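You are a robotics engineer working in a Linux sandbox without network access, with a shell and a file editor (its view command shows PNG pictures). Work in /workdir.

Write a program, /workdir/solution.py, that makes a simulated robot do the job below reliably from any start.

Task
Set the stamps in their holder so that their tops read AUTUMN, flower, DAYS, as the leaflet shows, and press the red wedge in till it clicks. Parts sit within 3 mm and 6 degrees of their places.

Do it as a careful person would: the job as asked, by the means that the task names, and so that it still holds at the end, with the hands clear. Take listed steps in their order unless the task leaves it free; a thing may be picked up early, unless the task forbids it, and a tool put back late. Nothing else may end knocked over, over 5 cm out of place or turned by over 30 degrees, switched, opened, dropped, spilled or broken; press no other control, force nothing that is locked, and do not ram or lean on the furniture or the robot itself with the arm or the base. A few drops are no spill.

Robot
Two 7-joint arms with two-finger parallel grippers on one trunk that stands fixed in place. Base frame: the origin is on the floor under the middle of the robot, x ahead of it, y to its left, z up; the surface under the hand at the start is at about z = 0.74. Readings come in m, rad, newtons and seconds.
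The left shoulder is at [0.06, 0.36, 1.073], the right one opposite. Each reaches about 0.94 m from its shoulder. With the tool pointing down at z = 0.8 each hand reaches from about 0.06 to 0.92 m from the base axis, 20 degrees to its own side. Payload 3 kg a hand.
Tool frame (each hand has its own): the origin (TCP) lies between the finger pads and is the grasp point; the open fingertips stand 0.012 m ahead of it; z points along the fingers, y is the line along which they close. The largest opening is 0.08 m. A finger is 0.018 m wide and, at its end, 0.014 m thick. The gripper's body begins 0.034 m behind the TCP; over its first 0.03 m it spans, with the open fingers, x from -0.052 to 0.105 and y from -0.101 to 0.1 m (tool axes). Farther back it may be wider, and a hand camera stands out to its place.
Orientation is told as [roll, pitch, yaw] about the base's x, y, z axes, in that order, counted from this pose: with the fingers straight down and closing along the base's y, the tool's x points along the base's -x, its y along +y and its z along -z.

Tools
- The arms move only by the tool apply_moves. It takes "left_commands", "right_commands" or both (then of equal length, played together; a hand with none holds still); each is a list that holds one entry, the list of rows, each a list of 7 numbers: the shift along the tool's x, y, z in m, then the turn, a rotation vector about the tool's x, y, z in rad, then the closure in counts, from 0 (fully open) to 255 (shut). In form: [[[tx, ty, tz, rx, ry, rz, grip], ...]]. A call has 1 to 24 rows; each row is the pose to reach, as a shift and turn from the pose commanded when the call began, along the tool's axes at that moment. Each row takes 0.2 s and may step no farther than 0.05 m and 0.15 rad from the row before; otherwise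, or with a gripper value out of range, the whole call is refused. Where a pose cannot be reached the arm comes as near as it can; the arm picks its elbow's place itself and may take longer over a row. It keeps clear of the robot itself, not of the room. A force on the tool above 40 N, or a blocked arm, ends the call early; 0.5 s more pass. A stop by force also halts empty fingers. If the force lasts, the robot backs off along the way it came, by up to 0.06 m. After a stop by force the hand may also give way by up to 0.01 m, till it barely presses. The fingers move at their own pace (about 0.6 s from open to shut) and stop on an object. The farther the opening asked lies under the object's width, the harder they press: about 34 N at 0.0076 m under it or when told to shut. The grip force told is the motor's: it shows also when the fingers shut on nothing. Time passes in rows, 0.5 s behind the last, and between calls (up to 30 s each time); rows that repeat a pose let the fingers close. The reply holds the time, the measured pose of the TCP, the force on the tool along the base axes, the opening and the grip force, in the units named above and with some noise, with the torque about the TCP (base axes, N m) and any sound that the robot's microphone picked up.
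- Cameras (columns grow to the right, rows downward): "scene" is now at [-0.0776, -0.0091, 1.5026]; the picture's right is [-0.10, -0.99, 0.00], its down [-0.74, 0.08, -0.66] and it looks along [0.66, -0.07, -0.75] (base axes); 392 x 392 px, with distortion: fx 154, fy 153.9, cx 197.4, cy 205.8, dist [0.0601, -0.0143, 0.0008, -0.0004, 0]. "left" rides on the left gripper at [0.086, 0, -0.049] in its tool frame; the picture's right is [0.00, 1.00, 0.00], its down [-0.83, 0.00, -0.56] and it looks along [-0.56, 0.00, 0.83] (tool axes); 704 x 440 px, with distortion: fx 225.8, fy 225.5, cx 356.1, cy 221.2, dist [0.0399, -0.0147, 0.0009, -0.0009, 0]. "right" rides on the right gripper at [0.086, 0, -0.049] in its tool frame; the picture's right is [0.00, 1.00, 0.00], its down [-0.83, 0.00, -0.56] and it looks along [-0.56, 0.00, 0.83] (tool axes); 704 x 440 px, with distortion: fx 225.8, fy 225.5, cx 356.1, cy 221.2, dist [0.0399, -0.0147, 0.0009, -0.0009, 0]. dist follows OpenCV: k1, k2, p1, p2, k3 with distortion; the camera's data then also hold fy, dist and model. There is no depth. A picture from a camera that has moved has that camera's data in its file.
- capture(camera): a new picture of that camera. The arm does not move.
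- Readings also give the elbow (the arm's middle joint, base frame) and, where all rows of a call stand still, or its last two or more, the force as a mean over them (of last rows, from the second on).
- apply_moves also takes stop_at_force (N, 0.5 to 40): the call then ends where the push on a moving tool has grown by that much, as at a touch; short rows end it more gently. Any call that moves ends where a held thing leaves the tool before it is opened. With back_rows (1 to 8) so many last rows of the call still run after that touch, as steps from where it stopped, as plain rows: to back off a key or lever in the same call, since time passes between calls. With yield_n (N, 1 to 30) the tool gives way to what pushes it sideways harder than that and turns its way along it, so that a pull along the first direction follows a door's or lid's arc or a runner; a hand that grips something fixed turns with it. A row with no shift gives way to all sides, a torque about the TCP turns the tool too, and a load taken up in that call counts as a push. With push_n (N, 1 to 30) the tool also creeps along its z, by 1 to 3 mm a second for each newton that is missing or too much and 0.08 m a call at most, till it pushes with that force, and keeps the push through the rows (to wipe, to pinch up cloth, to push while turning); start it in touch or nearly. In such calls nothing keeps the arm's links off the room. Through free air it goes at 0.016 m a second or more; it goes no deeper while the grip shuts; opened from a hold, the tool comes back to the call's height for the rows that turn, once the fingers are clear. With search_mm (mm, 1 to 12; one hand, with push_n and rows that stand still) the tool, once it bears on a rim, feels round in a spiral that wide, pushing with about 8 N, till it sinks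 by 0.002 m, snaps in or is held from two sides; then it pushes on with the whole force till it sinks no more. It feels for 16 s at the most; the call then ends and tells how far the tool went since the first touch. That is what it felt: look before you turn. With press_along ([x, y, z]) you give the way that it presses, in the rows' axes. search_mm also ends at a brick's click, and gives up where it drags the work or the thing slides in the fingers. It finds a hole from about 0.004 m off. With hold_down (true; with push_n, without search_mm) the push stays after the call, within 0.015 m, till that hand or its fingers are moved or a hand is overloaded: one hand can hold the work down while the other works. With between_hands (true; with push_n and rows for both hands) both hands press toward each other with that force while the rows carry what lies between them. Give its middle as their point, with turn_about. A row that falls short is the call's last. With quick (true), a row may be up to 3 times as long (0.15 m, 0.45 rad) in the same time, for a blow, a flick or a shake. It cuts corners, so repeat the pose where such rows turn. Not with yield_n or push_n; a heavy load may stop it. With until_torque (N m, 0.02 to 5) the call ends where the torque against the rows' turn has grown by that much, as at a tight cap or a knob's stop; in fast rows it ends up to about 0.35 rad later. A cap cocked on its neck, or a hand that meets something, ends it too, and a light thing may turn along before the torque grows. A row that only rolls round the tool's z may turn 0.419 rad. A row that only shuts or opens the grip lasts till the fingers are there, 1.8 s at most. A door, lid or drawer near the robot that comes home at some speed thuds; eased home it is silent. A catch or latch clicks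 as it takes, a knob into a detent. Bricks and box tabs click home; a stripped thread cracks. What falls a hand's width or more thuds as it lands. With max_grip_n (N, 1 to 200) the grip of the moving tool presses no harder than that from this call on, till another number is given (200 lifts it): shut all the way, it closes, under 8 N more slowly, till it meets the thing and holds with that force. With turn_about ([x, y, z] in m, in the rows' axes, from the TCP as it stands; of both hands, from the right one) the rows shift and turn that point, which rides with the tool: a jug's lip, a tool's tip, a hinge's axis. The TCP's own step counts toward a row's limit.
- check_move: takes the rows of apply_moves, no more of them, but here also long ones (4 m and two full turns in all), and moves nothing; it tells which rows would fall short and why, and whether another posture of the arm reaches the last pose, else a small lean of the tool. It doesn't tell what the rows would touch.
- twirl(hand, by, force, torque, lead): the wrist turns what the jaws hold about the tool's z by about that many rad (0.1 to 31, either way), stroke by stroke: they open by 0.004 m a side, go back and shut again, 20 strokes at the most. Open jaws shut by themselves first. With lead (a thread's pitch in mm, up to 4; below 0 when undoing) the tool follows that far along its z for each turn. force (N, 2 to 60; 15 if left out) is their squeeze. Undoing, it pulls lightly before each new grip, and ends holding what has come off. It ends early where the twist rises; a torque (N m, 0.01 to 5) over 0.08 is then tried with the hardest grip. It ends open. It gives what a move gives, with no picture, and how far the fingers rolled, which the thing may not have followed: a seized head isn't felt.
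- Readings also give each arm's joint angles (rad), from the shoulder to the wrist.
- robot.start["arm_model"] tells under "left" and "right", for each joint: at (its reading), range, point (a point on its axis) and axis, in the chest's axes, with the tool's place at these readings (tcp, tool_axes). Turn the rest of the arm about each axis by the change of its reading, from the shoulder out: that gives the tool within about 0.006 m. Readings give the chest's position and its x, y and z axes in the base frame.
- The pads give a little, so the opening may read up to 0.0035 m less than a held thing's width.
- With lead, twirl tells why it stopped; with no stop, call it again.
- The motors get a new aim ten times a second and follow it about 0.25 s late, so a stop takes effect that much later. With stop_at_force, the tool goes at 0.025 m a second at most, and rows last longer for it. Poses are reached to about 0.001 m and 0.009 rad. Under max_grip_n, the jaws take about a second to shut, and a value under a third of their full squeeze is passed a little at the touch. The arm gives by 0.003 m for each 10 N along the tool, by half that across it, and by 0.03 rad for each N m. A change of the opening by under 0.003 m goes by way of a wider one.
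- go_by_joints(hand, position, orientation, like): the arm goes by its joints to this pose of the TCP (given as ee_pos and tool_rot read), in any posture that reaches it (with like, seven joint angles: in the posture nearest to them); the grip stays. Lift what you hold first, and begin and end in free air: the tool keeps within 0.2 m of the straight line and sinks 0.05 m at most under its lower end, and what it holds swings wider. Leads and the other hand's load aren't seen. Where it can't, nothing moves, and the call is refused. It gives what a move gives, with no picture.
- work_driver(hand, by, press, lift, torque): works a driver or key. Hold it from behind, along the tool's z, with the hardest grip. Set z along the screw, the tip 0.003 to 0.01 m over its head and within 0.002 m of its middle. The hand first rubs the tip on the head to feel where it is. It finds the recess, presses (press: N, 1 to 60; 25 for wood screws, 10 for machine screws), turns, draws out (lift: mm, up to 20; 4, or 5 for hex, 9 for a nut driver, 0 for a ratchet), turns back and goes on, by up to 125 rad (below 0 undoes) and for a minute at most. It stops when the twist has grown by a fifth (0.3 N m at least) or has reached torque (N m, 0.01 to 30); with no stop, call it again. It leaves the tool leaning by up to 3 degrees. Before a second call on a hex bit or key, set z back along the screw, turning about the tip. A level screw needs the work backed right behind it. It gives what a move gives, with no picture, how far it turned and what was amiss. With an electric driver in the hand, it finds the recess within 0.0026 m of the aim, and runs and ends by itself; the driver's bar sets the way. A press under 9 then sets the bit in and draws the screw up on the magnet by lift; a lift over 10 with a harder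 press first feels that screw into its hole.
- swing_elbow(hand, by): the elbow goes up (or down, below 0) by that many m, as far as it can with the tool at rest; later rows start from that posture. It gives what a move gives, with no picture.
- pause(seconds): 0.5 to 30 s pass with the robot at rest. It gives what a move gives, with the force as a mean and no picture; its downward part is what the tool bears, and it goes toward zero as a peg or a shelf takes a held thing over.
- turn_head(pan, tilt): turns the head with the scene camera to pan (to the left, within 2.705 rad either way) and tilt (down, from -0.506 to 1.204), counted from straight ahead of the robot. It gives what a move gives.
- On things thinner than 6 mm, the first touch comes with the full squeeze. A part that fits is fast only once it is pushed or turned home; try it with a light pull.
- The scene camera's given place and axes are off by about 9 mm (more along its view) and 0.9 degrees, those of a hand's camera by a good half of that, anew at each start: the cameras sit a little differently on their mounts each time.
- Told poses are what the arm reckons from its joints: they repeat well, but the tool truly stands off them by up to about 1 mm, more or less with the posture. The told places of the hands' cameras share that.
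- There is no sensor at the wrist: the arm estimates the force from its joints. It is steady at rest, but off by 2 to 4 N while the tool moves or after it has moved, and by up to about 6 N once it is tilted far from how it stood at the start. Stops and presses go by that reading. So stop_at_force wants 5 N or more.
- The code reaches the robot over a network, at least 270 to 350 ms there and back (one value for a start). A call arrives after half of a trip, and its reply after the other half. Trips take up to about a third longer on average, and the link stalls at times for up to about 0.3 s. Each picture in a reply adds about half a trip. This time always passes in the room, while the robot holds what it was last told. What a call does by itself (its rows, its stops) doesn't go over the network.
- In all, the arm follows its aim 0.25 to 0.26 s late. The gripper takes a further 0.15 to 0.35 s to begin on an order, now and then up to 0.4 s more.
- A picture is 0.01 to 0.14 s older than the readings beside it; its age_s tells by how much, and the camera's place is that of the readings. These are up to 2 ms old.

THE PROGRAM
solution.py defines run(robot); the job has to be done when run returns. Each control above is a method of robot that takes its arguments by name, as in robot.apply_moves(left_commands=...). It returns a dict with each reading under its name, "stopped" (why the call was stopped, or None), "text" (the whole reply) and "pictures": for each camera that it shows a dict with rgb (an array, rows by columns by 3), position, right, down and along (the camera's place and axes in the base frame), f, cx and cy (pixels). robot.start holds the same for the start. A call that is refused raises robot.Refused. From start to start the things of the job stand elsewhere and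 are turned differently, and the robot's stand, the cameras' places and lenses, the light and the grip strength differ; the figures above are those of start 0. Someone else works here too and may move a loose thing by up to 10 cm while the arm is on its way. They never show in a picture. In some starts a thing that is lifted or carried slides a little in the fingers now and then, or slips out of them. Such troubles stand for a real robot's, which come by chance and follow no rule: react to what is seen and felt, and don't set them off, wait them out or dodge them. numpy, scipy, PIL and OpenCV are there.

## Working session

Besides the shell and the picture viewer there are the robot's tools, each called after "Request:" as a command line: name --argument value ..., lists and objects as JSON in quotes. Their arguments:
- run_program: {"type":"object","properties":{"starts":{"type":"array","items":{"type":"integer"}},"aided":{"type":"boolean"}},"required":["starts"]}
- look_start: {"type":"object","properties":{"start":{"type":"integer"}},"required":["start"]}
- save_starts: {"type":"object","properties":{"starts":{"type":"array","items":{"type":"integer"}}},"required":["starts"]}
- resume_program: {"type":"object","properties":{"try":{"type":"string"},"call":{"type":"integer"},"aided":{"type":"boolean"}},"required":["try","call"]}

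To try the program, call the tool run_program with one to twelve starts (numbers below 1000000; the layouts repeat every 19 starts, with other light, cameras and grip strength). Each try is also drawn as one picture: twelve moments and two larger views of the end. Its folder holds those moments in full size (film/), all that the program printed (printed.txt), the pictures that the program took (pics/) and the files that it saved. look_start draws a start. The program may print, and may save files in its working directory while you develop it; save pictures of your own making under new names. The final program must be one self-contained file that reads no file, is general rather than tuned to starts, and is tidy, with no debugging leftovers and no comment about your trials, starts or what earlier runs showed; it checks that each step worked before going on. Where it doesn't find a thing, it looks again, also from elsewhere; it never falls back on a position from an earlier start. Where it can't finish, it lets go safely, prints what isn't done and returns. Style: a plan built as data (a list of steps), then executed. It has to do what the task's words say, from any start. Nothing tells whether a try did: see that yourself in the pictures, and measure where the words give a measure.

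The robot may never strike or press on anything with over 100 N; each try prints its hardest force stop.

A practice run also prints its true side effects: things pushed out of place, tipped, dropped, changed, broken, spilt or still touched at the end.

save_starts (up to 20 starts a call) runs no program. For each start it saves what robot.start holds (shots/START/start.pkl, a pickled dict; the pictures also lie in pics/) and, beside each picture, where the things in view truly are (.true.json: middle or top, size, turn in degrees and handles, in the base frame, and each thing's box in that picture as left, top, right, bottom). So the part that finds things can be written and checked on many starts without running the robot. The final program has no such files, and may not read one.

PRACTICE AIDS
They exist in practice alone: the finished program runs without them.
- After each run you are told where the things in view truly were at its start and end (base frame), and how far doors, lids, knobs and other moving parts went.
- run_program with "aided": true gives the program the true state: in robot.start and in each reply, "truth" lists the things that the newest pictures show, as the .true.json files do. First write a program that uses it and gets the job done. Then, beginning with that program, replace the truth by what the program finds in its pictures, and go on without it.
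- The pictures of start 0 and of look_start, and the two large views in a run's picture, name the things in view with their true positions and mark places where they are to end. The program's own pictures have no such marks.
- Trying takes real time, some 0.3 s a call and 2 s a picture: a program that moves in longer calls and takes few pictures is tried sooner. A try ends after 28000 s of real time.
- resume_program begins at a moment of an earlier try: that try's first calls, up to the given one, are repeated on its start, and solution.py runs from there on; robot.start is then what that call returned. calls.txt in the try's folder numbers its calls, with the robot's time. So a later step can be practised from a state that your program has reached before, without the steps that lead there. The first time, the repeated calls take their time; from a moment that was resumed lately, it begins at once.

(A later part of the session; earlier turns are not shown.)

```bash
cd /workdir && cat src/a_head.py src/c_arm.py
```

```text
"""Sets the stamps AUTUMN, flower, DAYS in their holder and locks them with the red wedge.

The hand cameras survey the bench and are calibrated on the stamps' labels. Each part is then
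looked at closely, stood up or moved within reach if need be, lowered into the slot by feel and
checked in a picture. Lengths are in metres and angles in radians, except where it says otherwise.
"""
import contextlib
import heapq
import itertools
from collections import Counter
from dataclasses import dataclass, replace
from typing import Callable

import cv2
import numpy as np
from scipy.optimize import least_squares
from scipy.spatial import ConvexHull
from scipy.spatial.transform import Rotation

# ------------------------------------------------------------------ the things of the job

FLOWER, WEDGE, UNREAD, HOLDER = "flower", "wedge", "unread stamp", "holder"
ROW = [*"AUTUMN", FLOWER, *"DAYS"]
REVERSIBLE = {"N", "O", FLOWER, WEDGE}          # these look the same after half a turn

MM = 0.001
UP = np.array([0.0, 0.0, 1.0])
TABLE_Z, BOARD_Z, LEDGE_Z, RIM_Z = 0.740, 0.758, 0.762, 0.779
STAMP_SIZE = np.array([0.018, 0.022, 0.036])    # along the line of text, up the letter, foot to top
WEDGE_SIZE = np.array([0.012, 0.022, 0.036])
HOLDER_SIZE = np.array([0.256, 0.035, 0.021])
HEIGHT = STAMP_SIZE[2]
SLOT_END = 0.1064                               # from the holder's middle to either end of its slot
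WEDGE_HOME_Z = 0.783                            # height of the wedge's middle once it has clicked
TRIANGLE_X = 0.119                              # the red mark at the wedge's end of the holder

# Blocks in the holder's frame (x along the text, y up the letters): x, y, half sizes, top.
BOARD = (0.0, -0.077, 0.345, 0.165, BOARD_Z)
HOLDER_BLOCKS = [(0.0, 0.0, SLOT_END, 0.0115, LEDGE_Z),
                 (0.0, 0.0145, 0.128, 0.003, RIM_Z), (0.0, -0.0145, 0.128, 0.003, RIM_Z),
                 (0.1173, 0.0, 0.011, 0.0175, RIM_Z), (-0.1173, 0.0, 0.011, 0.0175, RIM_Z)]
FITTINGS = [(0.123, 0.0, 0.015, 0.027, 0.768), (-0.123, 0.0, 0.015, 0.027, 0.768),  # holder's jig
            (0.200, -0.008, 0.020, 0.025, 0.771),                                   # wooden nest
            (-0.505, -0.085, 0.115, 0.165, 0.773)]                                  # cloth
LEAFLET_FOOT, LEAFLET_HALF_WIDTH, LEAFLET_SLOPE = 0.106, 0.25, np.radians(60)
TABLE_FRONT = 0.38                              # how far the table surely goes from the board's middle

# The marks on the labels as strokes, in millimetres from the label's middle.
GLYPHS = {
    "A": [[(-5.35, -8.3), (0, 6.1), (5.35, -8.3)], [(-3, -2.2), (3, -2.2)]],
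    "U": [[(-5, 9), (-5, -2.6), (-3.9, -5), (-1.6, -6.3), (1.6, -6.3), (3.9, -5), (5, -2.6), (5, 9)]],
    "T": [[(-5.15, 6.3), (5.15, 6.3)], [(0, 6.3), (0, -6.5)]],
    "M": [[(-5.1, -9), (-5, 6.2), (0, -0.5), (5, 6.2), (5.1, -9)]],
    "N": [[(-5.1, -9), (-5.1, 6.45), (5.1, -6.45), (5.1, 9)]],
    "D": [[(-5, 6.25), (-5, -6.25), (1, -6), (3.5, -4.4), (5, -1.7), (5, 1.7), (3.5, 4.4), (1, 6),
           (-5, 6.25)]],
    "Y": [[(-4.8, 7.3), (0, 0.3), (4.8, 7.3)], [(0, 0.3), (0, -6.6)]],
    "S": [[(2.8, 5), (1.6, 6.1), (-1.5, 5.9), (-3, 4), (-2.2, 1.6), (2.2, -1.4), (3, -3.8), (2.1, -5.6),
           (-1, -6.4), (-3.2, -4.9)]],
    "E": [[(3.1, 6.2), (-3.2, 6.2), (-3.2, -6.2), (3.2, -6.2)], [(-3.2, 0), (2.9, 0)]],
    "O": [[(5.25 * np.cos(a), 6.35 * np.sin(a)) for a in np.radians(range(0, 361, 20))]],
    "R": [[(-4.6, -9), (-4.6, 6.3), (-0.2, 6.1), (1.5, 4.6), (1.6, 2.3), (-0.1, 0.2), (-4.3, 0)],
          [(-0.6, 0), (5.1, -8.2)]],
    FLOWER: [[(0, -5.9), (0, 5.9)], [(-5.1, -3), (5.1, 3)], [(-5.1, 3), (5.1, -3)]],
}


class Stuck(Exception):
    """A step of the plan can't be finished."""


class Mishap(Exception):
    """Something didn't go as expected; the step looks again and has another try."""


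# ------------------------------------------------------------------ geometry

def turn(axis, angle):
    return Rotation.from_rotvec(np.multiply.outer(angle, axis)).as_matrix()


def heading(vector):
    return np.arctan2(vector[1], vector[0])


def wrap(angle):
    return (angle + np.pi) % (2 * np.pi) - np.pi


def unit(rows):
    return rows / (np.linalg.norm(rows, axis=-1, keepdims=True) + 1e-9)


def grid(*axes):
    return np.array(list(itertools.product(*axes)), float)


def box_corners(size):
    return grid(*[(-0.5, 0.5)] * 3) * size


def climb(score, start, step, halvings=4):
    """Pattern search for the largest value of `score`, which rates many rows of values at once."""
    best, step = np.array(start, float), np.array(step, float)
    moves = grid(*[(0, -1, 1)] * len(best))
    for _ in range(5 * halvings):
        scores = score(best + moves * step)
        pick = int(np.argmax(scores))
        best = best + moves[pick] * step
        if pick == 0:
            step, halvings = step / 2, halvings - 1
            if not halvings:
                break
    return best, float(scores[pick])


@dataclass(eq=False)
class Part:
    """A stamp, the wedge or the holder. The columns of `axes` go with its sizes."""
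    name: str
    centre: np.ndarray
    axes: np.ndarray

    @property
    def size(self):
        return {WEDGE: WEDGE_SIZE, HOLDER: HOLDER_SIZE}.get(self.name, STAMP_SIZE)

    @property
    def uprightness(self):
        """1 on its foot, 0 lying, -1 on its head."""
        return round(self.axes[2, 2])

    @property
    def leans(self):
        return abs(self.axes[2]).max() < 0.99

    @property
    def stands(self):
        return self.uprightness == 1 and not self.leans

    @property
    def half_height(self):
        return abs(self.axes[2]) @ self.size / 2

    @property
    def top(self):
        return self.centre + UP * self.half_height

    @property
    def corners(self):
        return self.centre + box_corners(self.size) @ self.axes.T

    def distance(self, point):
        return np.linalg.norm((self.centre - point)[:2])

    def is_at(self, place, distance, angle):
        straight = self.axes[:, 0] @ place.axes[:, 0]
        return (self.distance(place.centre) < distance and abs(self.centre[2] - place.centre[2]) < 0.002
                and (abs(straight) if self.name in REVERSIBLE else straight) > np.cos(angle))

    def room(self, point):
        """How far a point lies outside its outline, seen from above."""
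        return np.max(block_gaps([self.block()], point[None])[:2])

    def block(self):
        """Its outline as an obstacle: x, y, heading, half sizes, top."""
        angle = heading(self.axes[:, np.argmin(abs(self.axes[2]))])
        return [*self.centre[:2], angle, *(abs(turn(UP, -angle) @ self.axes) @ self.size / 2)[:2], self.top[2]]


def block_gaps(blocks, points):
    """How far each point lies outside each block: along its length, along its width and above it."""
    x, y, angle, half_x, half_y, top = np.asarray(blocks).T[:, :, None]
    dx, dy = points[:, 0] - x, points[:, 1] - y
    return (abs(np.cos(angle) * dx + np.sin(angle) * dy) - half_x,
            abs(np.cos(angle) * dy - np.sin(angle) * dx) - half_y, points[:, 2] - top)


class Bench:
    """What is known of the work place."""

    def __init__(self, holder):
        self.holder = holder
        self.board = replace(holder)
        self.row = []           # the stamps that stand in their places, from the first on
        self.parts = []         # all other parts
        self.spares = []        # the stamps that aren't needed, as they stood at first
        self.inspected = []     # the parts that were looked at from all sides since the last transfer
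        self.phantoms = []      # what was taken for a part until it was looked at closely

    def fixtures(self):
        return [[*(frame.centre + frame.axes @ [x, y, 0])[:2], heading(frame.axes[:, 0]), *rest]
                for frame, blocks in ((self.board, [BOARD]), (self.holder, HOLDER_BLOCKS), (self.board, FITTINGS))
                for x, y, *rest in blocks]

    def blocks(self, *without):
        return np.array(self.fixtures() + [part.block() for part in self.row + self.parts if part not in without])

    def spot(self, x, y, z):
        """The point at (x, y) from the board's middle, in the holder's axes."""
        return np.r_[(self.board.centre + self.board.axes @ [BOARD[0] + x, BOARD[1] + y, 0])[:2], z]

    def levels(self, point):
        """The heights of the surfaces on which a part with its middle over `point` may rest."""
        blocks = self.blocks(*self.parts)
        outside = np.maximum(*block_gaps(blocks, point[None])[:2])[:, 0]
        lowest = max([TABLE_Z, *blocks[outside < -0.004, 5]])
        return sorted({round(z, 3) for z in [TABLE_Z, *blocks[outside < 0.012, 5]] if z >= lowest})

    def could_prop(self, part):
        """Whether something higher than what it rests on is near enough for that part to lean on."""
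        others = [other for other in self.parts if other.distance(part.centre) < 0.012]
        blocks = self.blocks(*others)
        blocks = blocks[blocks[:, 5] > part.corners[:, 2].min() + 0.003]
        return (np.maximum(*block_gaps(blocks, part.corners)[:2]) < 0.006).any()

    def has_room_for(self, part):
        """Whether a part that rests like that keeps out of the holder's walls and the other fixtures."""
        give = 0.0055 if part.leans else 0.0035
        core = part.centre + grid(*[np.linspace(-1, 1, 6)] * 3) * (part.size / 2 - give) @ part.axes.T
        return self.clearances(core, 0, np.array(self.fixtures())).min() > 0

    def is_on_holder(self, part):
        return self.holder.room(part.centre) < 0

    def is_cocked(self, part):
        """Whether a part is caught in the slot, leaning a little toward one of its walls."""
        _, across, up = abs(part.axes[:, 2] @ self.holder.axes)
        return self.is_on_holder(part) and part.corners[:, 2].min() < RIM_Z - 0.003 and across > 0.1 and up > 0.87

    def clearances(self, points, radii, blocks):
        """The least distance of some balls from the table, the leaflet and, if it is small, each block."""
        along, back, _ = ((points - self.board.centre) @ self.board.axes).T
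        radii, table = np.broadcast_to(radii, len(points)), points[:, 2] - TABLE_Z
        leaflet = np.maximum(table * np.cos(LEAFLET_SLOPE) - (back - LEAFLET_FOOT) * np.sin(LEAFLET_SLOPE),
                             abs(along) - LEAFLET_HALF_WIDTH)
        low = table - radii < 0.075
        gaps = np.sqrt(sum(np.maximum(gap, 0) ** 2 for gap in block_gaps(blocks, points[low]))) - radii[low]
        return np.concatenate([((table, leaflet) - radii).min(axis=1), gaps.min(axis=1, initial=1.0)])

    def place(self, index):
        """The part of that number in the row as it is to stand; the wedge comes after the stamps."""
        x = -SLOT_END + STAMP_SIZE[0] * (index + 0.5)
        name, z = (ROW[index], LEDGE_Z + HEIGHT / 2) if index < len(ROW) else (WEDGE, WEDGE_HOME_Z)
        if name == WEDGE:
            x = (x - STAMP_SIZE[0] / 2 + SLOT_END) / 2
        return Part(name, np.r_[(self.holder.centre + x * self.holder.axes[:, 0])[:2], z], self.holder.axes)

    def next_place(self):
        """Where the next part goes, allowing for how the last stamp of the row was seen to stand."""
        place = self.place(len(self.row))
        if self.row:
            along = place.axes[:, 0]
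            off = (self.row[-1].centre - self.place(len(self.row) - 1).centre) @ along
            place.centre = place.centre + np.clip(off / (1 + (place.name == WEDGE)), -0.002, 0.002) * along
        return place

    def extend_row(self):
        """Counts to the row the stamps that have been seen in their places at its end. Returns its length."""
        for place in map(self.place, range(len(self.row), len(ROW))):
            seated = [stamp for stamp in self.named(place.name) if stamp.is_at(place, 0.004, 0.1)]
            if not seated:
                break
            self.row.append(seated[0])
            self.forget(seated[0])
        return len(self.row)

    def reopen_row(self):
        """Counts the stamps of a row that isn't locked yet as loose parts again."""
        if len(self.row) <= len(ROW):
            self.row, self.parts = [], self.row + self.parts

    def add(self, part):
        """Notes a part in place of whatever was thought to be there."""
        self.parts = [other for other in self.parts if other.distance(part.centre) > 0.012] + [part]

    def forget(self, part):
        self.parts = [other for other in self.parts if other.distance(part.centre) > 0.005]

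    def named(self, name):
        return [part for part in self.parts if part.name == name]

    def needs_inspection(self, part):
        return part.name not in GLYPHS and part not in self.inspected

    def missing_stamps(self):
        """How many stamps have been seen neither with their label up nor otherwise."""
        unseen = Counter(ROW + [spare.name for spare in self.spares])
        unseen -= Counter(part.name for part in self.row + self.parts)
        return max(sum(unseen.values()) - len(self.named(UNREAD)), 0)

    def missing_wedge(self):
        return all(part.name != WEDGE for part in self.row + self.parts)

    def missing(self):
        return self.missing_stamps() + self.missing_wedge()


# ------------------------------------------------------------------ the arms

SIDES = {"left": 1, "right": -1}
TOOL_DOWN = np.diag([-1.0, 1.0, -1.0])
FULL_OPENING = 0.08
TOUCH_N, WEDGE_N, PRESS_N = 7, 14, 25
OVERSHOOT = 0.014                       # how far beyond an expected touch a feeling move aims
FELL_SHORT = "the arm fell short"
CAMERA_IN_TOOL = np.array([0.086, 0.0, -0.049])
TIP_AHEAD, FINGER_HALF_WIDTH = 0.012, 0.009
UPPER_ARM, FOREARM, ARM_FOLDED, ARM_SPAN = 0.327, 0.393, 0.21, 0.719
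WRIST_BEHIND, WRIST_ASIDE, FOREARM_KINK = 0.207, 0.088, 0.21
REST_POSTURE = [-0.34, -0.63, -0.12, 2.86, -0.08, 0.92, -0.39]
# The underside of the hand as (half its width along tool y, outline in tool x and z).
HAND_SHELL = [(0.102, [(-0.032, -0.09), (-0.028, -0.05), (-0.02, -0.034), (0.02, -0.034), (0.028, -0.05),
                       (0.032, -0.09)]),
              (0.050, [(-0.054, -0.085), (-0.054, -0.046), (-0.032, -0.046)]),
              (0.066, [(0.03, -0.07), (0.094, -0.048), (0.102, -0.054), (0.113, -0.073)])]


def shell_points():
    rows = []
    for half_width, outline in HAND_SHELL:
        for a, b in zip(outline, outline[1:]):
            for x, z in np.linspace(a, b, int(np.hypot(*np.subtract(a, b)) / 0.012) + 2):
                rows += [(x, y, z) for y in np.linspace(-half_width, half_width, int(half_width / 0.006))]
    return np.unique(np.round(rows, 4), axis=0)


SHELL_POINTS = shell_points()
FINGER_GRID = grid((-1, 1), (-FINGER_HALF_WIDTH, 0, FINGER_HALF_WIDTH), (0, 0.5, 1), np.linspace(TIP_AHEAD, -0.034, 8))


def finger_points(opening):
    """Points on one finger and then the other, in the tool's frame. They thicken toward the hand."""
    side, x, across, z = FINGER_GRID.T
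    return np.column_stack([x, side * (opening / 2 + across * (0.014 + 0.26 * (TIP_AHEAD - z))), z])


@dataclass
class Pose:
    """A pose of the TCP in which the fingers close along a level line. Tilt is about that line."""
    point: np.ndarray
    yaw: float
    tilt: float

    @property
    def axes(self):
        cy, sy, ct, st = np.cos(self.yaw), np.sin(self.yaw), np.cos(self.tilt), np.sin(self.tilt)
        return np.array([[-cy * ct, -sy, -cy * st], [-sy * ct, cy, -sy * st], [st, 0.0, -ct]])

    def shifted(self, shift):
        return replace(self, point=self.point + shift)

    def at_height(self, z):
        return replace(self, point=np.r_[self.point[:2], z])

    def toward(self, other, share):
        return Pose(self.point + share * (other.point - self.point), self.yaw + share * (other.yaw - self.yaw),
                    self.tilt + share * (other.tilt - self.tilt))

    def near(self, other, distance, angle):
        return (np.linalg.norm(other.point - self.point) < distance
                and max(abs(other.yaw - self.yaw), abs(other.tilt - self.tilt)) < angle)

    def to_base(self, points):
        return self.point + points @ self.axes.T


class Arm:
    """Moves one arm through poses given in the base frame."""

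    def __init__(self, robot, name):
        self.robot, self.name, self.side = robot, name, SIDES[name]
        self.shoulder = np.array(robot.start["chest position"]) + [0.06, 0.36 * self.side, 0.0]
        self.rest = Pose(np.array([0.35, 0.5 * self.side, 1.0]), 0.0, 0.0)
        self.load = np.zeros((0, 3))        # the corners of what it carries, in the tool's frame
        self.clicked = False
        self.read(robot.start)
        self.grip = round(255 * max(1 - self.width / FULL_OPENING, 0))
        self.aim_point, self.aim_axes, self.yaw = self.point, self.axes, 0.0
        self.yaw = self.pose.yaw

    def read(self, reply):
        self.point = np.array(reply[f"{self.name}_ee_pos"])
        self.axes = Rotation.from_euler("xyz", reply[f"{self.name}_tool_rot"]).as_matrix() @ TOOL_DOWN
        self.width = reply[f"{self.name}_width"]
        self.clicked = self.clicked or any(word in str(reply.get("heard")) for word in ("snap", "click"))

    @property
    def pose(self):
        """The pose last commanded, its yaw counted on from the one before."""
        yaw = self.yaw + wrap(heading(self.aim_axes[:, 1]) - np.pi / 2 - self.yaw)
        return Pose(self.aim_point, yaw, np.arctan2(self.aim_axes[2, 0], -self.aim_axes[2, 2]))

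    @property
    def is_shut(self):
        return self.grip == 255

    # Where the arm gets to, and what room it takes.

    def easiest_yaw(self, point):
        return heading(point - self.shoulder) - self.side * np.pi / 4

    def pose_for(self, point, yaw, tilt):
        """That pose with its yaw counted so that it lies within the last joint's range."""
        return Pose(point, self.easiest_yaw(point) + wrap(yaw - self.easiest_yaw(point)), tilt)

    def wrist(self, pose):
        """The middle of the wrist and the elbow, with the elbow up."""
        along = pose.axes[:, 2]
        wrist = behind = pose.point - WRIST_BEHIND * along
        for _ in range(2):
            span = np.linalg.norm(wrist - self.shoulder)
            out = (wrist - self.shoulder) / span
            ahead = min(max((span ** 2 + UPPER_ARM ** 2 - FOREARM ** 2) / (2 * span), -UPPER_ARM), UPPER_ARM)
            elbow = self.shoulder + ahead * out + np.sqrt(UPPER_ARM ** 2 - ahead ** 2) * (UP - out[2] * out)
            aside = behind - elbow - (behind - elbow) @ along * along
            wrist = behind - WRIST_ASIDE * aside / np.linalg.norm(aside)
        return wrist, elbow

    def span(self, pose):
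        return np.linalg.norm(self.wrist(pose)[0] - self.shoulder)

    def bend(self, pose):
        """How much more steeply the fingers point down than the forearm. Below 0 the wrist flips over."""
        forearm = np.subtract(*self.wrist(pose))
        out = unit(forearm * [1, 1, 0])
        slope = np.arctan2(-forearm[2], forearm @ out) + FOREARM_KINK
        return -pose.axes[:, 2] @ (np.sin(slope) * out + np.cos(slope) * UP)

    def strain(self, pose):
        """A cost that grows toward the arm's limits and is infinite past them."""
        span, twist = self.span(pose), abs(pose.yaw - self.easiest_yaw(pose.point))
        if not ARM_FOLDED < span < ARM_SPAN - 0.001 or twist > 2.35 or (bend := self.bend(pose)) < 0:
            return np.inf
        excesses = ((0.27 - span) / 0.04, (span - 0.66) / 0.04, (span - 0.71) / 0.005,
                    (twist - 1.7) / 0.5, (0.3 - bend) / 0.2)
        return sum(max(excess, 0) ** 2 for excess in excesses)

    def eased(self, pose, span, bend):
        """That pose, straightened up and drawn in as far as it takes to keep to this bend and span."""
        while abs(pose.tilt) > 0.04 and self.bend(pose) < bend:
            pose = replace(pose, tilt=pose.tilt - 0.04 * np.sign(pose.tilt))
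        return pose.shifted(unit((self.shoulder - pose.point) * [1, 1, 0]) * max(self.span(pose) - span, 0))

    def body(self, pose):
        """The hand and the wrist as balls: their middles and radii."""
        wrist, elbow = self.wrist(pose)
        points = [pose.to_base(SHELL_POINTS), pose.to_base(np.outer([-0.12, -0.17, -0.22, -0.26], UP)),
                  wrist + np.outer([0.0, 0.2, 0.4], elbow - wrist)]
        return np.vstack(points), np.repeat([0.002, 0.055, 0.075], [len(group) for group in points])

    # Moving.

    def rows(self, poses):
        rows, before = [], np.zeros(3)
        for pose in poses:
            short = Rotation.from_matrix(self.aim_axes.T @ pose.axes).as_rotvec()
            before = min(short, short - 2 * np.pi * unit(short), key=lambda way: np.linalg.norm(way - before))
            rows.append(np.r_[self.aim_axes.T @ (pose.point - self.aim_point), before])
        lead_in = np.linspace(0, 1, min(int(np.linalg.norm(rows[0][3:]) / 0.148), 4) + 2)[1:-1]
        return [[*map(float, row), self.grip] for row in [*np.outer(lead_in, rows[0]), *rows]]

    def follow(self, poses, step=0.044, **options):
        """Goes through the poses in short rows. Returns why it was stopped, or None."""
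        path = []
        for a, b in zip([self.pose, *poses], poses):
            count = max(np.linalg.norm(b.point - a.point) / step, np.hypot(b.yaw - a.yaw, b.tilt - a.tilt) / 0.135, 1)
            path += [a.toward(b, share) for share in np.linspace(0, 1, int(np.ceil(count)) + 1)[1:]]
        for first in range(0, len(path), 20):
            rows = path[first:first + 20]
            reply = self.robot.apply_moves(**{f"{self.name}_commands": [self.rows(rows)]}, **options)
            self.read(reply)
            goal = rows[-1]
            stopped = reply["stopped"] or (FELL_SHORT if any("out of reach" in key for key in reply) else None)
            # In free air the aim is drawn toward the reading; a stop makes the reading the aim.
            astray = not options and np.linalg.norm(goal.point - self.point) > 0.004
            trust = 1.0 if stopped or astray else 0.0 if options else 0.3
            self.aim_point = goal.point + trust * (self.point - goal.point)
            self.aim_axes = goal.axes @ Rotation.from_rotvec(
                trust * Rotation.from_matrix(goal.axes.T @ self.axes).as_rotvec()).as_matrix()
            self.yaw = goal.yaw
            if stopped:
                return stopped
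        return None

    def move(self, *poses):
        """A move through free air, which has to arrive."""
        stopped = self.follow(poses)
        if stopped == FELL_SHORT:
            self.unwind()
        if stopped or np.linalg.norm(self.point - poses[-1].point) > 0.012:
            raise Mishap(stopped or FELL_SHORT)

    def unwind(self):
        """Lifts the hand and goes to rest by the joints, which frees an arm that has run into their ends."""
        for _ in range(8):
            if self.point[2] < 0.97:
                self.follow([self.eased(self.pose.shifted(0.04 * UP), 0.7, -1)])
        self.read(self.robot.go_by_joints(hand=self.name, position=self.rest.point.tolist(),
                                          orientation=[0.0, 0.0, 0.0], like=REST_POSTURE))
        self.aim_point, self.aim_axes, self.yaw = self.point, self.axes, 0.0

    def feel(self, *poses, force=TOUCH_N):
        """A slow move that ends at a touch and doesn't press on. Returns whether it ended early."""
        stopped = self.follow(poses, step=0.005, stop_at_force=force)
        if np.linalg.norm(self.aim_point - self.point) > 0.002:
            self.follow([replace(self.pose, point=self.point)])
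        return stopped is not None

    def set_opening(self, width):
        grip = round(255 * (1 - width / FULL_OPENING))
        if grip != self.grip:
            self.grip = grip
            self.follow([self.pose])

    def can_follow(self, poses):
        """Asks the robot whether the arm gets through these poses from where it is."""
        reply = self.robot.check_move(**{f"{self.name}_commands": [self.rows(poses)]})
        return not any("would fall short" in key and value for key, value in reply.items())

    def picture(self):
        """A picture from the hand, with the bodies that block its sight."""
        bodies = [*np.split(finger_points(self.width), 2), self.load]
        hidden = [self.point + body @ self.axes.T for body in bodies if len(body)]
        return self.name, self.robot.capture(camera=self.name)["pictures"][self.name], hidden
```

```bash
cd /workdir && cat src/d_plan.py
```

```text
# ------------------------------------------------------------------ choosing grips and ways

SKYLINE = np.array([[0, 0, 0, 9, 9, 0.80]])     # a block over everything that stands on the bench
MILD = [-30, -26, -23, -20, -10, 0, 10, 20, 23, 26, 30]     # tilts in degrees for a plain grip
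STEEP = [-35, -30, 35, 40, 45, 50]              # tilts in degrees for a grip that is to tip a part up
GRIP_OFFSETS = grid(np.arange(-0.02, 0.021, 0.004), np.arange(0, 0.017, 0.004))    # aside and up from the middle
FACE_GRID = grid(*[np.linspace(-0.475, 0.475, 20)] * 2)
INSERT_GAP = 0.006                              # a stamp is lowered this far from its neighbour


@dataclass
class Transfer:
    """One pick and one put: `part` is gripped at `pick`, let go at `put` and then rests as `result`."""
    arm: Arm
    part: Part
    pick: Pose
    width: float
    opening: float
    cost: float
    put: Pose = None
    result: Part = None

    @property
    def load(self):
        return (self.part.corners - self.pick.point) @ self.pick.axes

    @property
    def slant(self):
        """The least change of tilt that brings the part level."""
        x, _, z = self.pick.axes.T @ self.part.axes[:, np.argmax(abs(self.part.axes[2]))]
        return wrap(2 * (np.arctan2(x, -z) - self.pick.tilt)) / 2

    def ending_at(self, result):
        """The same grip with the part taken to the upright place `result`."""
        motion = result.axes @ self.part.axes.T
        point = result.centre + motion @ (self.pick.point - self.part.centre)
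        put = self.arm.pose_for(point, self.pick.yaw + heading(motion[:, 0]), self.pick.tilt)
        return replace(self, put=put, result=result)


def cheapest_first(options):
    """Yields transfers by their cost. Options are (least cost, function that works out the transfer)."""
    queue = [(bound, number, finish) for number, (bound, finish) in enumerate(options)]
    heapq.heapify(queue)
    while queue and np.isfinite(queue[0][0]):
        _, number, item = heapq.heappop(queue)
        if isinstance(item, Transfer):
            yield item
        else:
            transfer = item()
            heapq.heappush(queue, (transfer.cost, number, transfer))


def finger_depth(tilt):
    """How far the fingers' lowest corner is under the TCP."""
    return TIP_AHEAD * np.cos(tilt) + FINGER_HALF_WIDTH * abs(np.sin(tilt))


class Planner:
    """Finds grips, resting places and ways that are within reach and clear of everything."""

    def __init__(self, bench, arms):
        self.bench, self.arms = bench, arms
        self.failed = []        # poses at which a try went wrong

    def risk(self, arm, pose, opening, blocks):
        """The cost of having the hand at that pose; infinite if it can't be there."""
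        strain = arm.strain(pose)
        if np.isinf(strain):
            return strain
        away = np.hypot(*(blocks[:, :2] - pose.point[:2]).T) - np.hypot(*blocks[:, 3:5].T)
        blocks = blocks[away < 0.14 + 0.2 * abs(pose.tilt)]
        fingers = self.bench.clearances(pose.to_base(finger_points(opening)), 0, blocks)
        gaps = np.r_[fingers, self.bench.clearances(*arm.body(pose), blocks) * 0.7]
        if gaps.min() < 0.0018:
            return np.inf
        repeats = sum(pose.near(other, 0.015, 0.15) for other in self.failed)
        return strain + (np.maximum(1 - gaps / 0.009, 0) ** 2).sum() * 4 + 2 * repeats

    @staticmethod
    def effort(arm, pose):
        return 0.1 * abs(pose.yaw - arm.pose.yaw) + np.linalg.norm(pose.point - arm.pose.point)

    @staticmethod
    def grip_points(part, axis, pose, tipping):
        """Where on the part the TCP may go with the hand turned as in `pose`, each with a cost."""
        if part.uprightness and not part.leans:
            shift = 0.0
            if part.uprightness == 1 and axis == 1:
                # The fingers keep off the side that comes to stand against the stamp before.
                lean = pose.axes[:, 2] @ part.axes[:, 0]
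                shift = 0.001 - part.size[0] / 2 + max(FINGER_HALF_WIDTH * np.cos(pose.tilt) - TIP_AHEAD * lean,
                                                       (FINGER_HALF_WIDTH + 0.002 * lean) / np.cos(pose.tilt))
            return [(cost, part.top + rise * UP + shift * part.axes[:, 0]) for cost, rise in ((0, -0.002), (5, 0.003))]
        middle = part.centre + UP * max(finger_depth(pose.tilt) + 0.003 - part.half_height, 0)
        if tipping:
            from_the_top = pose.axes[:, 2] @ part.axes[:, 2] < 0
            return [(0.0, middle + (HEIGHT / 2 - 0.005) * part.axes[:, 2])] * int(from_the_top)
        face = part.centre + FACE_GRID * np.delete(part.size, axis) @ np.delete(part.axes, axis, 1).T
        options = []
        for aside, rise in GRIP_OFFSETS:
            point = middle + aside * unit(np.cross(UP, part.axes[:, axis])) + rise * UP
            x, _, z = ((face - point) @ pose.axes).T
            overlap = np.mean((abs(x) < FINGER_HALF_WIDTH) & (abs(z) < TIP_AHEAD)) * np.delete(part.size, axis).prod()
            if overlap > 80 * MM ** 2:
                options.append((40 * np.hypot(aside, rise) + max(2 - overlap / (100 * MM ** 2), 0) * 3, point))
        return sorted(options, key=lambda option: option[0])

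    def grips(self, part, axes, tilts, blocks, tipping=False):
        """The ways to take a part with the fingers closing along one of these of its axes, best first."""
        found = []
        slopes = abs(part.axes[2])
        level_axes = [axis for axis in axes if slopes[axis] < min(slopes.min() + 0.12, 0.45)]
        for arm, axis, sign, tilt in itertools.product(self.arms, level_axes, (1, -1), np.radians(tilts)):
            turned = arm.pose_for(part.centre, heading(sign * part.axes[:, axis]) - np.pi / 2, tilt)
            best = Transfer(arm, part, turned, part.size[axis], 0.0, np.inf)
            for cost, point in self.grip_points(part, axis, turned, tipping):
                pose = replace(turned, point=point)
                cost += self.effort(arm, pose) + (0 if tipping else (tilt / 0.45) ** 2)
                for extra, opening in ((0.0, best.width + 0.014), (0.7, best.width + 0.007)):
                    if cost + extra < best.cost:
                        total = cost + extra + self.risk(arm, pose, opening, blocks)
                        best = replace(best, pick=pose, opening=opening, cost=total) if total < best.cost else best
            found += [best] if np.isfinite(best.cost) else []
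        return sorted(found, key=lambda transfer: transfer.cost)

    def grip_cost(self, part, axes, blocks):
        return min((grip.cost for grip in self.grips(part, axes, MILD, blocks)), default=np.inf)

    def obstacle(self, part, target, axes, allowance, movable):
        """The one of the movable parts, if any, that keeps the fingers from having `part` at `target`."""
        near = sorted((other for other in movable if other.distance(target.centre) < 0.06),
                      key=lambda other: other.distance(target.centre))
        cost = self.grip_cost(target, axes, self.bench.blocks(part)) if near else 0.0
        for count, other in enumerate(near if cost > allowance else [], 1):
            if cost > self.grip_cost(target, axes, self.bench.blocks(part, *near[:count])) + allowance:
                return other
        return None

    def first_to_move(self, part, place):
        """That part, or whatever has to be looked at or put aside before it can go to its place."""
        bench = self.bench
        movable = [other for other in bench.parts if other.name in [*ROW, WEDGE, UNREAD] and other is not part]
        spares = [other for other in bench.parts if other not in [part, *movable]]
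        other = next(filter(bench.is_on_holder, movable), None) or self.obstacle(part, place, [1], 2.5, movable) or part
        while other:
            part, movable = other, [rest for rest in movable if rest is not other]
            if bench.needs_inspection(part):
                return part
            other = self.obstacle(part, part, [0, 1, 2], 6.0, movable)
        # The row is undone, or a spare stamp touched, only where there is hardly another way.
        if bench.is_on_holder(part) and not bench.is_cocked(part):
            if self.obstacle(part, part, [0, 1, 2], 15.0, bench.row[-3:]):
                return bench.row[-1]
        return self.obstacle(part, part, [0, 1, 2], 30.0, spares) or part

    def with_put_cost(self, transfer, blocks):
        """Adds the cost of turning the hand and of letting go."""
        turning = 0.1 * abs(transfer.put.yaw - transfer.pick.yaw)
        risk = self.risk(transfer.arm, transfer.put, transfer.width + 0.009, blocks)
        return replace(transfer, cost=transfer.cost + turning + risk)

    def to_place(self, part, place, blocks):
        """The transfers that take a standing part straight to its place."""
        flips = (0, np.pi) if part.name in REVERSIBLE else (0,)
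        grips = [grip for flip in flips if part.stands and part.name == place.name
                 for grip in self.grips(replace(part, axes=part.axes @ turn(UP, flip)), [1], MILD, blocks)]
        return cheapest_first([(grip.cost, lambda grip=grip: self.with_put_cost(grip.ending_at(place), blocks))
                               for grip in grips])

    def free_spots(self, blocks):
        """Empty places on the board or the table before it, with a cost: best where both arms reach."""
        spots = []
        for x, y in grid(np.arange(-0.3, 0.301, 0.03), np.arange(-0.26, 0.021, 0.02)):
            point = self.bench.spot(x, y, 0)
            levels = self.bench.levels(point)
            point[2] = levels[-1]
            room = np.maximum(*block_gaps(blocks[blocks[:, 5] > point[2] + 0.001], point[None])[:2]).min()
            inset = min(BOARD[2] - abs(x), BOARD[3] - abs(y))
            if levels in ([TABLE_Z], [BOARD_Z]) and room > 0.033 and abs(inset) > 0.02:
                far = max(np.linalg.norm((point - arm.shoulder)[:2]) for arm in self.arms)
                spots.append((8 * max(far - 0.70, 0) + 30 * max(0.06 - room, 0) + 0.5 * (inset < 0), point))
        return sorted(spots, key=lambda spot: spot[0])[:40]

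    def to_free_spot(self, grips, blocks, uprightness):
        """The transfers that leave a part on a free spot, tipped over if need be to rest like that."""
        def finish(grip, point, cost, yaw, tip, lean):
            put = grip.arm.pose_for(point, yaw, grip.pick.tilt + tip - np.sign(tip) * lean)
            corners = grip.load @ put.axes.T
            put = put.shifted(-np.r_[corners.mean(0)[:2], min(corners[:, 2].min(), -finger_depth(put.tilt) - 0.003)])
            result = Part(grip.part.name, point, Pose(point, yaw, grip.pick.tilt + tip).axes
                          @ grip.pick.axes.T @ grip.part.axes)
            result.centre = point + UP * result.half_height
            return self.with_put_cost(replace(grip, put=put, result=result, cost=cost), blocks)

        options, spots = [], self.free_spots(blocks)
        for grip in grips[:12]:
            for tip in grip.slant + np.array([0, np.pi / 2, -np.pi / 2]):
                axes = replace(grip.pick, tilt=grip.pick.tilt + tip).axes @ grip.pick.axes.T @ grip.part.axes
                if round(axes[2, 2]) != uprightness:
                    continue
                # A stamp that is let go leaning a little rights itself; the narrow wedge doesn't.
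                for lean in np.radians([0, 5, 10] if abs(tip) > 1 and grip.part.name != WEDGE else [0]):
                    if not -0.8 < grip.pick.tilt + tip - np.sign(tip) * lean < 1.06:
                        continue
                    for (cost, point), yaw in itertools.product(spots, np.radians(range(0, 360, 30))):
                        given = (grip, point, grip.cost + cost + 8 * lean, yaw, tip, lean)
                        options.append((given[2] + 0.3 + (abs(tip) > 1), lambda given=given: finish(*given)))
        return cheapest_first(options)

    def forward(self, part, place, blocks):
        """The transfers that make headway: a standing part goes to the holder, any other is tipped up."""
        if part.uprightness == 1 or part.leans:
            return self.to_place(part, place, blocks)
        return self.to_free_spot(self.grips(part, [0, 1], STEEP, blocks, True), blocks, part.uprightness + 1)

    def transfers(self, part, place):
        """What may be done next with a part, the best first. Without a `place` it is just put aside.

        Where going forward is awkward or can't be done, it is first moved to a spot from which it can.
        """
        blocks = self.bench.blocks(part)
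        ranked, fair = [], 5.0
        if place:
            ranked = [(transfer.cost, transfer) for transfer in itertools.islice(self.forward(part, place, blocks), 10)]
            fair = min(self.grip_cost(place, [1], blocks), 15) + 2.5 if part.stands else fair
            yield from (transfer for cost, transfer in ranked if cost < fair)
            ranked = [(cost, transfer) for cost, transfer in ranked if cost >= fair]
        moves = self.to_free_spot(self.grips(part, [0, 1, 2], MILD, blocks), blocks, part.uprightness)
        good = 0
        for transfer in itertools.islice(moves, 0, 160, 2):
            if not place:
                onward = [0.0]
            elif part.uprightness == 1:
                onward = [then.cost for then in itertools.islice(self.to_place(transfer.result, place, blocks), 1)]
            else:
                onward = [then.cost + 2 for then in self.grips(transfer.result, [0, 1], STEEP, blocks, True)]
            ranked.append((transfer.cost + min(onward, default=30) + 1.5, transfer))
            good += min(onward, default=30) < fair + 1
            if good == 4:
                break
        yield from (transfer for _, transfer in sorted(ranked, key=lambda entry: entry[0]))

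    def route(self, arm, start, goal):
        """Up, across just high enough to clear everything, and down to `goal`."""
        span, bend = max(arm.span(start), arm.span(goal), 0.69), min(arm.bend(start), arm.bend(goal), 0.3)
        count = int(max(np.linalg.norm(goal.point - start.point) / 0.036,
                        np.hypot(goal.yaw - start.yaw, goal.tilt - start.tilt) / 0.134)) + 2
        tool = np.vstack([finger_points(arm.width), arm.load])
        for z in np.arange(0.82, 1.1, 0.008):
            a, b = (pose.at_height(max(z, pose.point[2])) for pose in (start, goal))
            across = [arm.eased(a.toward(b, share), span, bend) for share in np.linspace(0, 1, count)[1:-1]]
            if all(self.bench.clearances(*balls, SKYLINE).min() > 0.01
                   for pose in [a, *across, b] for balls in (arm.body(pose), (pose.to_base(tool), 0))):
                rise, sink = a.point[2] - start.point[2] > 0.002, b.point[2] - goal.point[2] > 0.002
                return [a, a] * int(rise) + across + [b, b] * int(sink) + [goal]
        raise Stuck("there is no clear way for the hand")

    def confirm(self, transfer):
        """Whether the arm itself says that it gets to both ends of the transfer."""
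        way = [transfer.arm.pose]
        for pose in (transfer.pick, transfer.put):
            leg = self.route(transfer.arm, way[-1], self.hover(pose))
            way += leg[::-(len(leg) // 9 + 1)][::-1] + [pose]
            if not transfer.arm.can_follow(way[1:]):
                self.failed.append(pose)
                return False
        return True

    @staticmethod
    def hover(pose):
        """The pose straight over `pose` from which the camera has a good look at the place."""
        return pose.shifted(UP * max(0.052, 0.105 - (pose.axes @ CAMERA_IN_TOOL)[2]))

    def viewpoints(self, part, bearings):
        """One arm, and for it poses that put its camera on these sides of the part, as far as it can."""
        plans = []
        for arm in self.arms:
            poses, total = [], 0.0
            for bearing in bearings:
                options = []
                for tilt, back in itertools.product((0.0, -0.3, 0.3), (0.015, -0.025)):
                    point = np.r_[part.centre[:2] + back * np.array([np.cos(bearing), np.sin(bearing)]),
                                  0.83 + 0.1 * max(-tilt, 0)]
                    pose = arm.pose_for(point, bearing + np.pi, tilt)
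                    options.append((self.risk(arm, pose, arm.width, SKYLINE) + abs(tilt) + (back < 0), pose))
                cost, pose = min(options, key=lambda option: option[0])
                poses += [pose] if cost < 5 else []
                total += min(cost, 5)
            poses.sort(key=lambda pose: pose.yaw)
            if poses:
                poses = min(poses, poses[::-1], key=lambda order: self.effort(arm, order[0]))
                plans.append((total + self.effort(arm, poses[0]), arm, poses))
        return min(plans, key=lambda plan: plan[0], default=(0, None, []))[1:]
```

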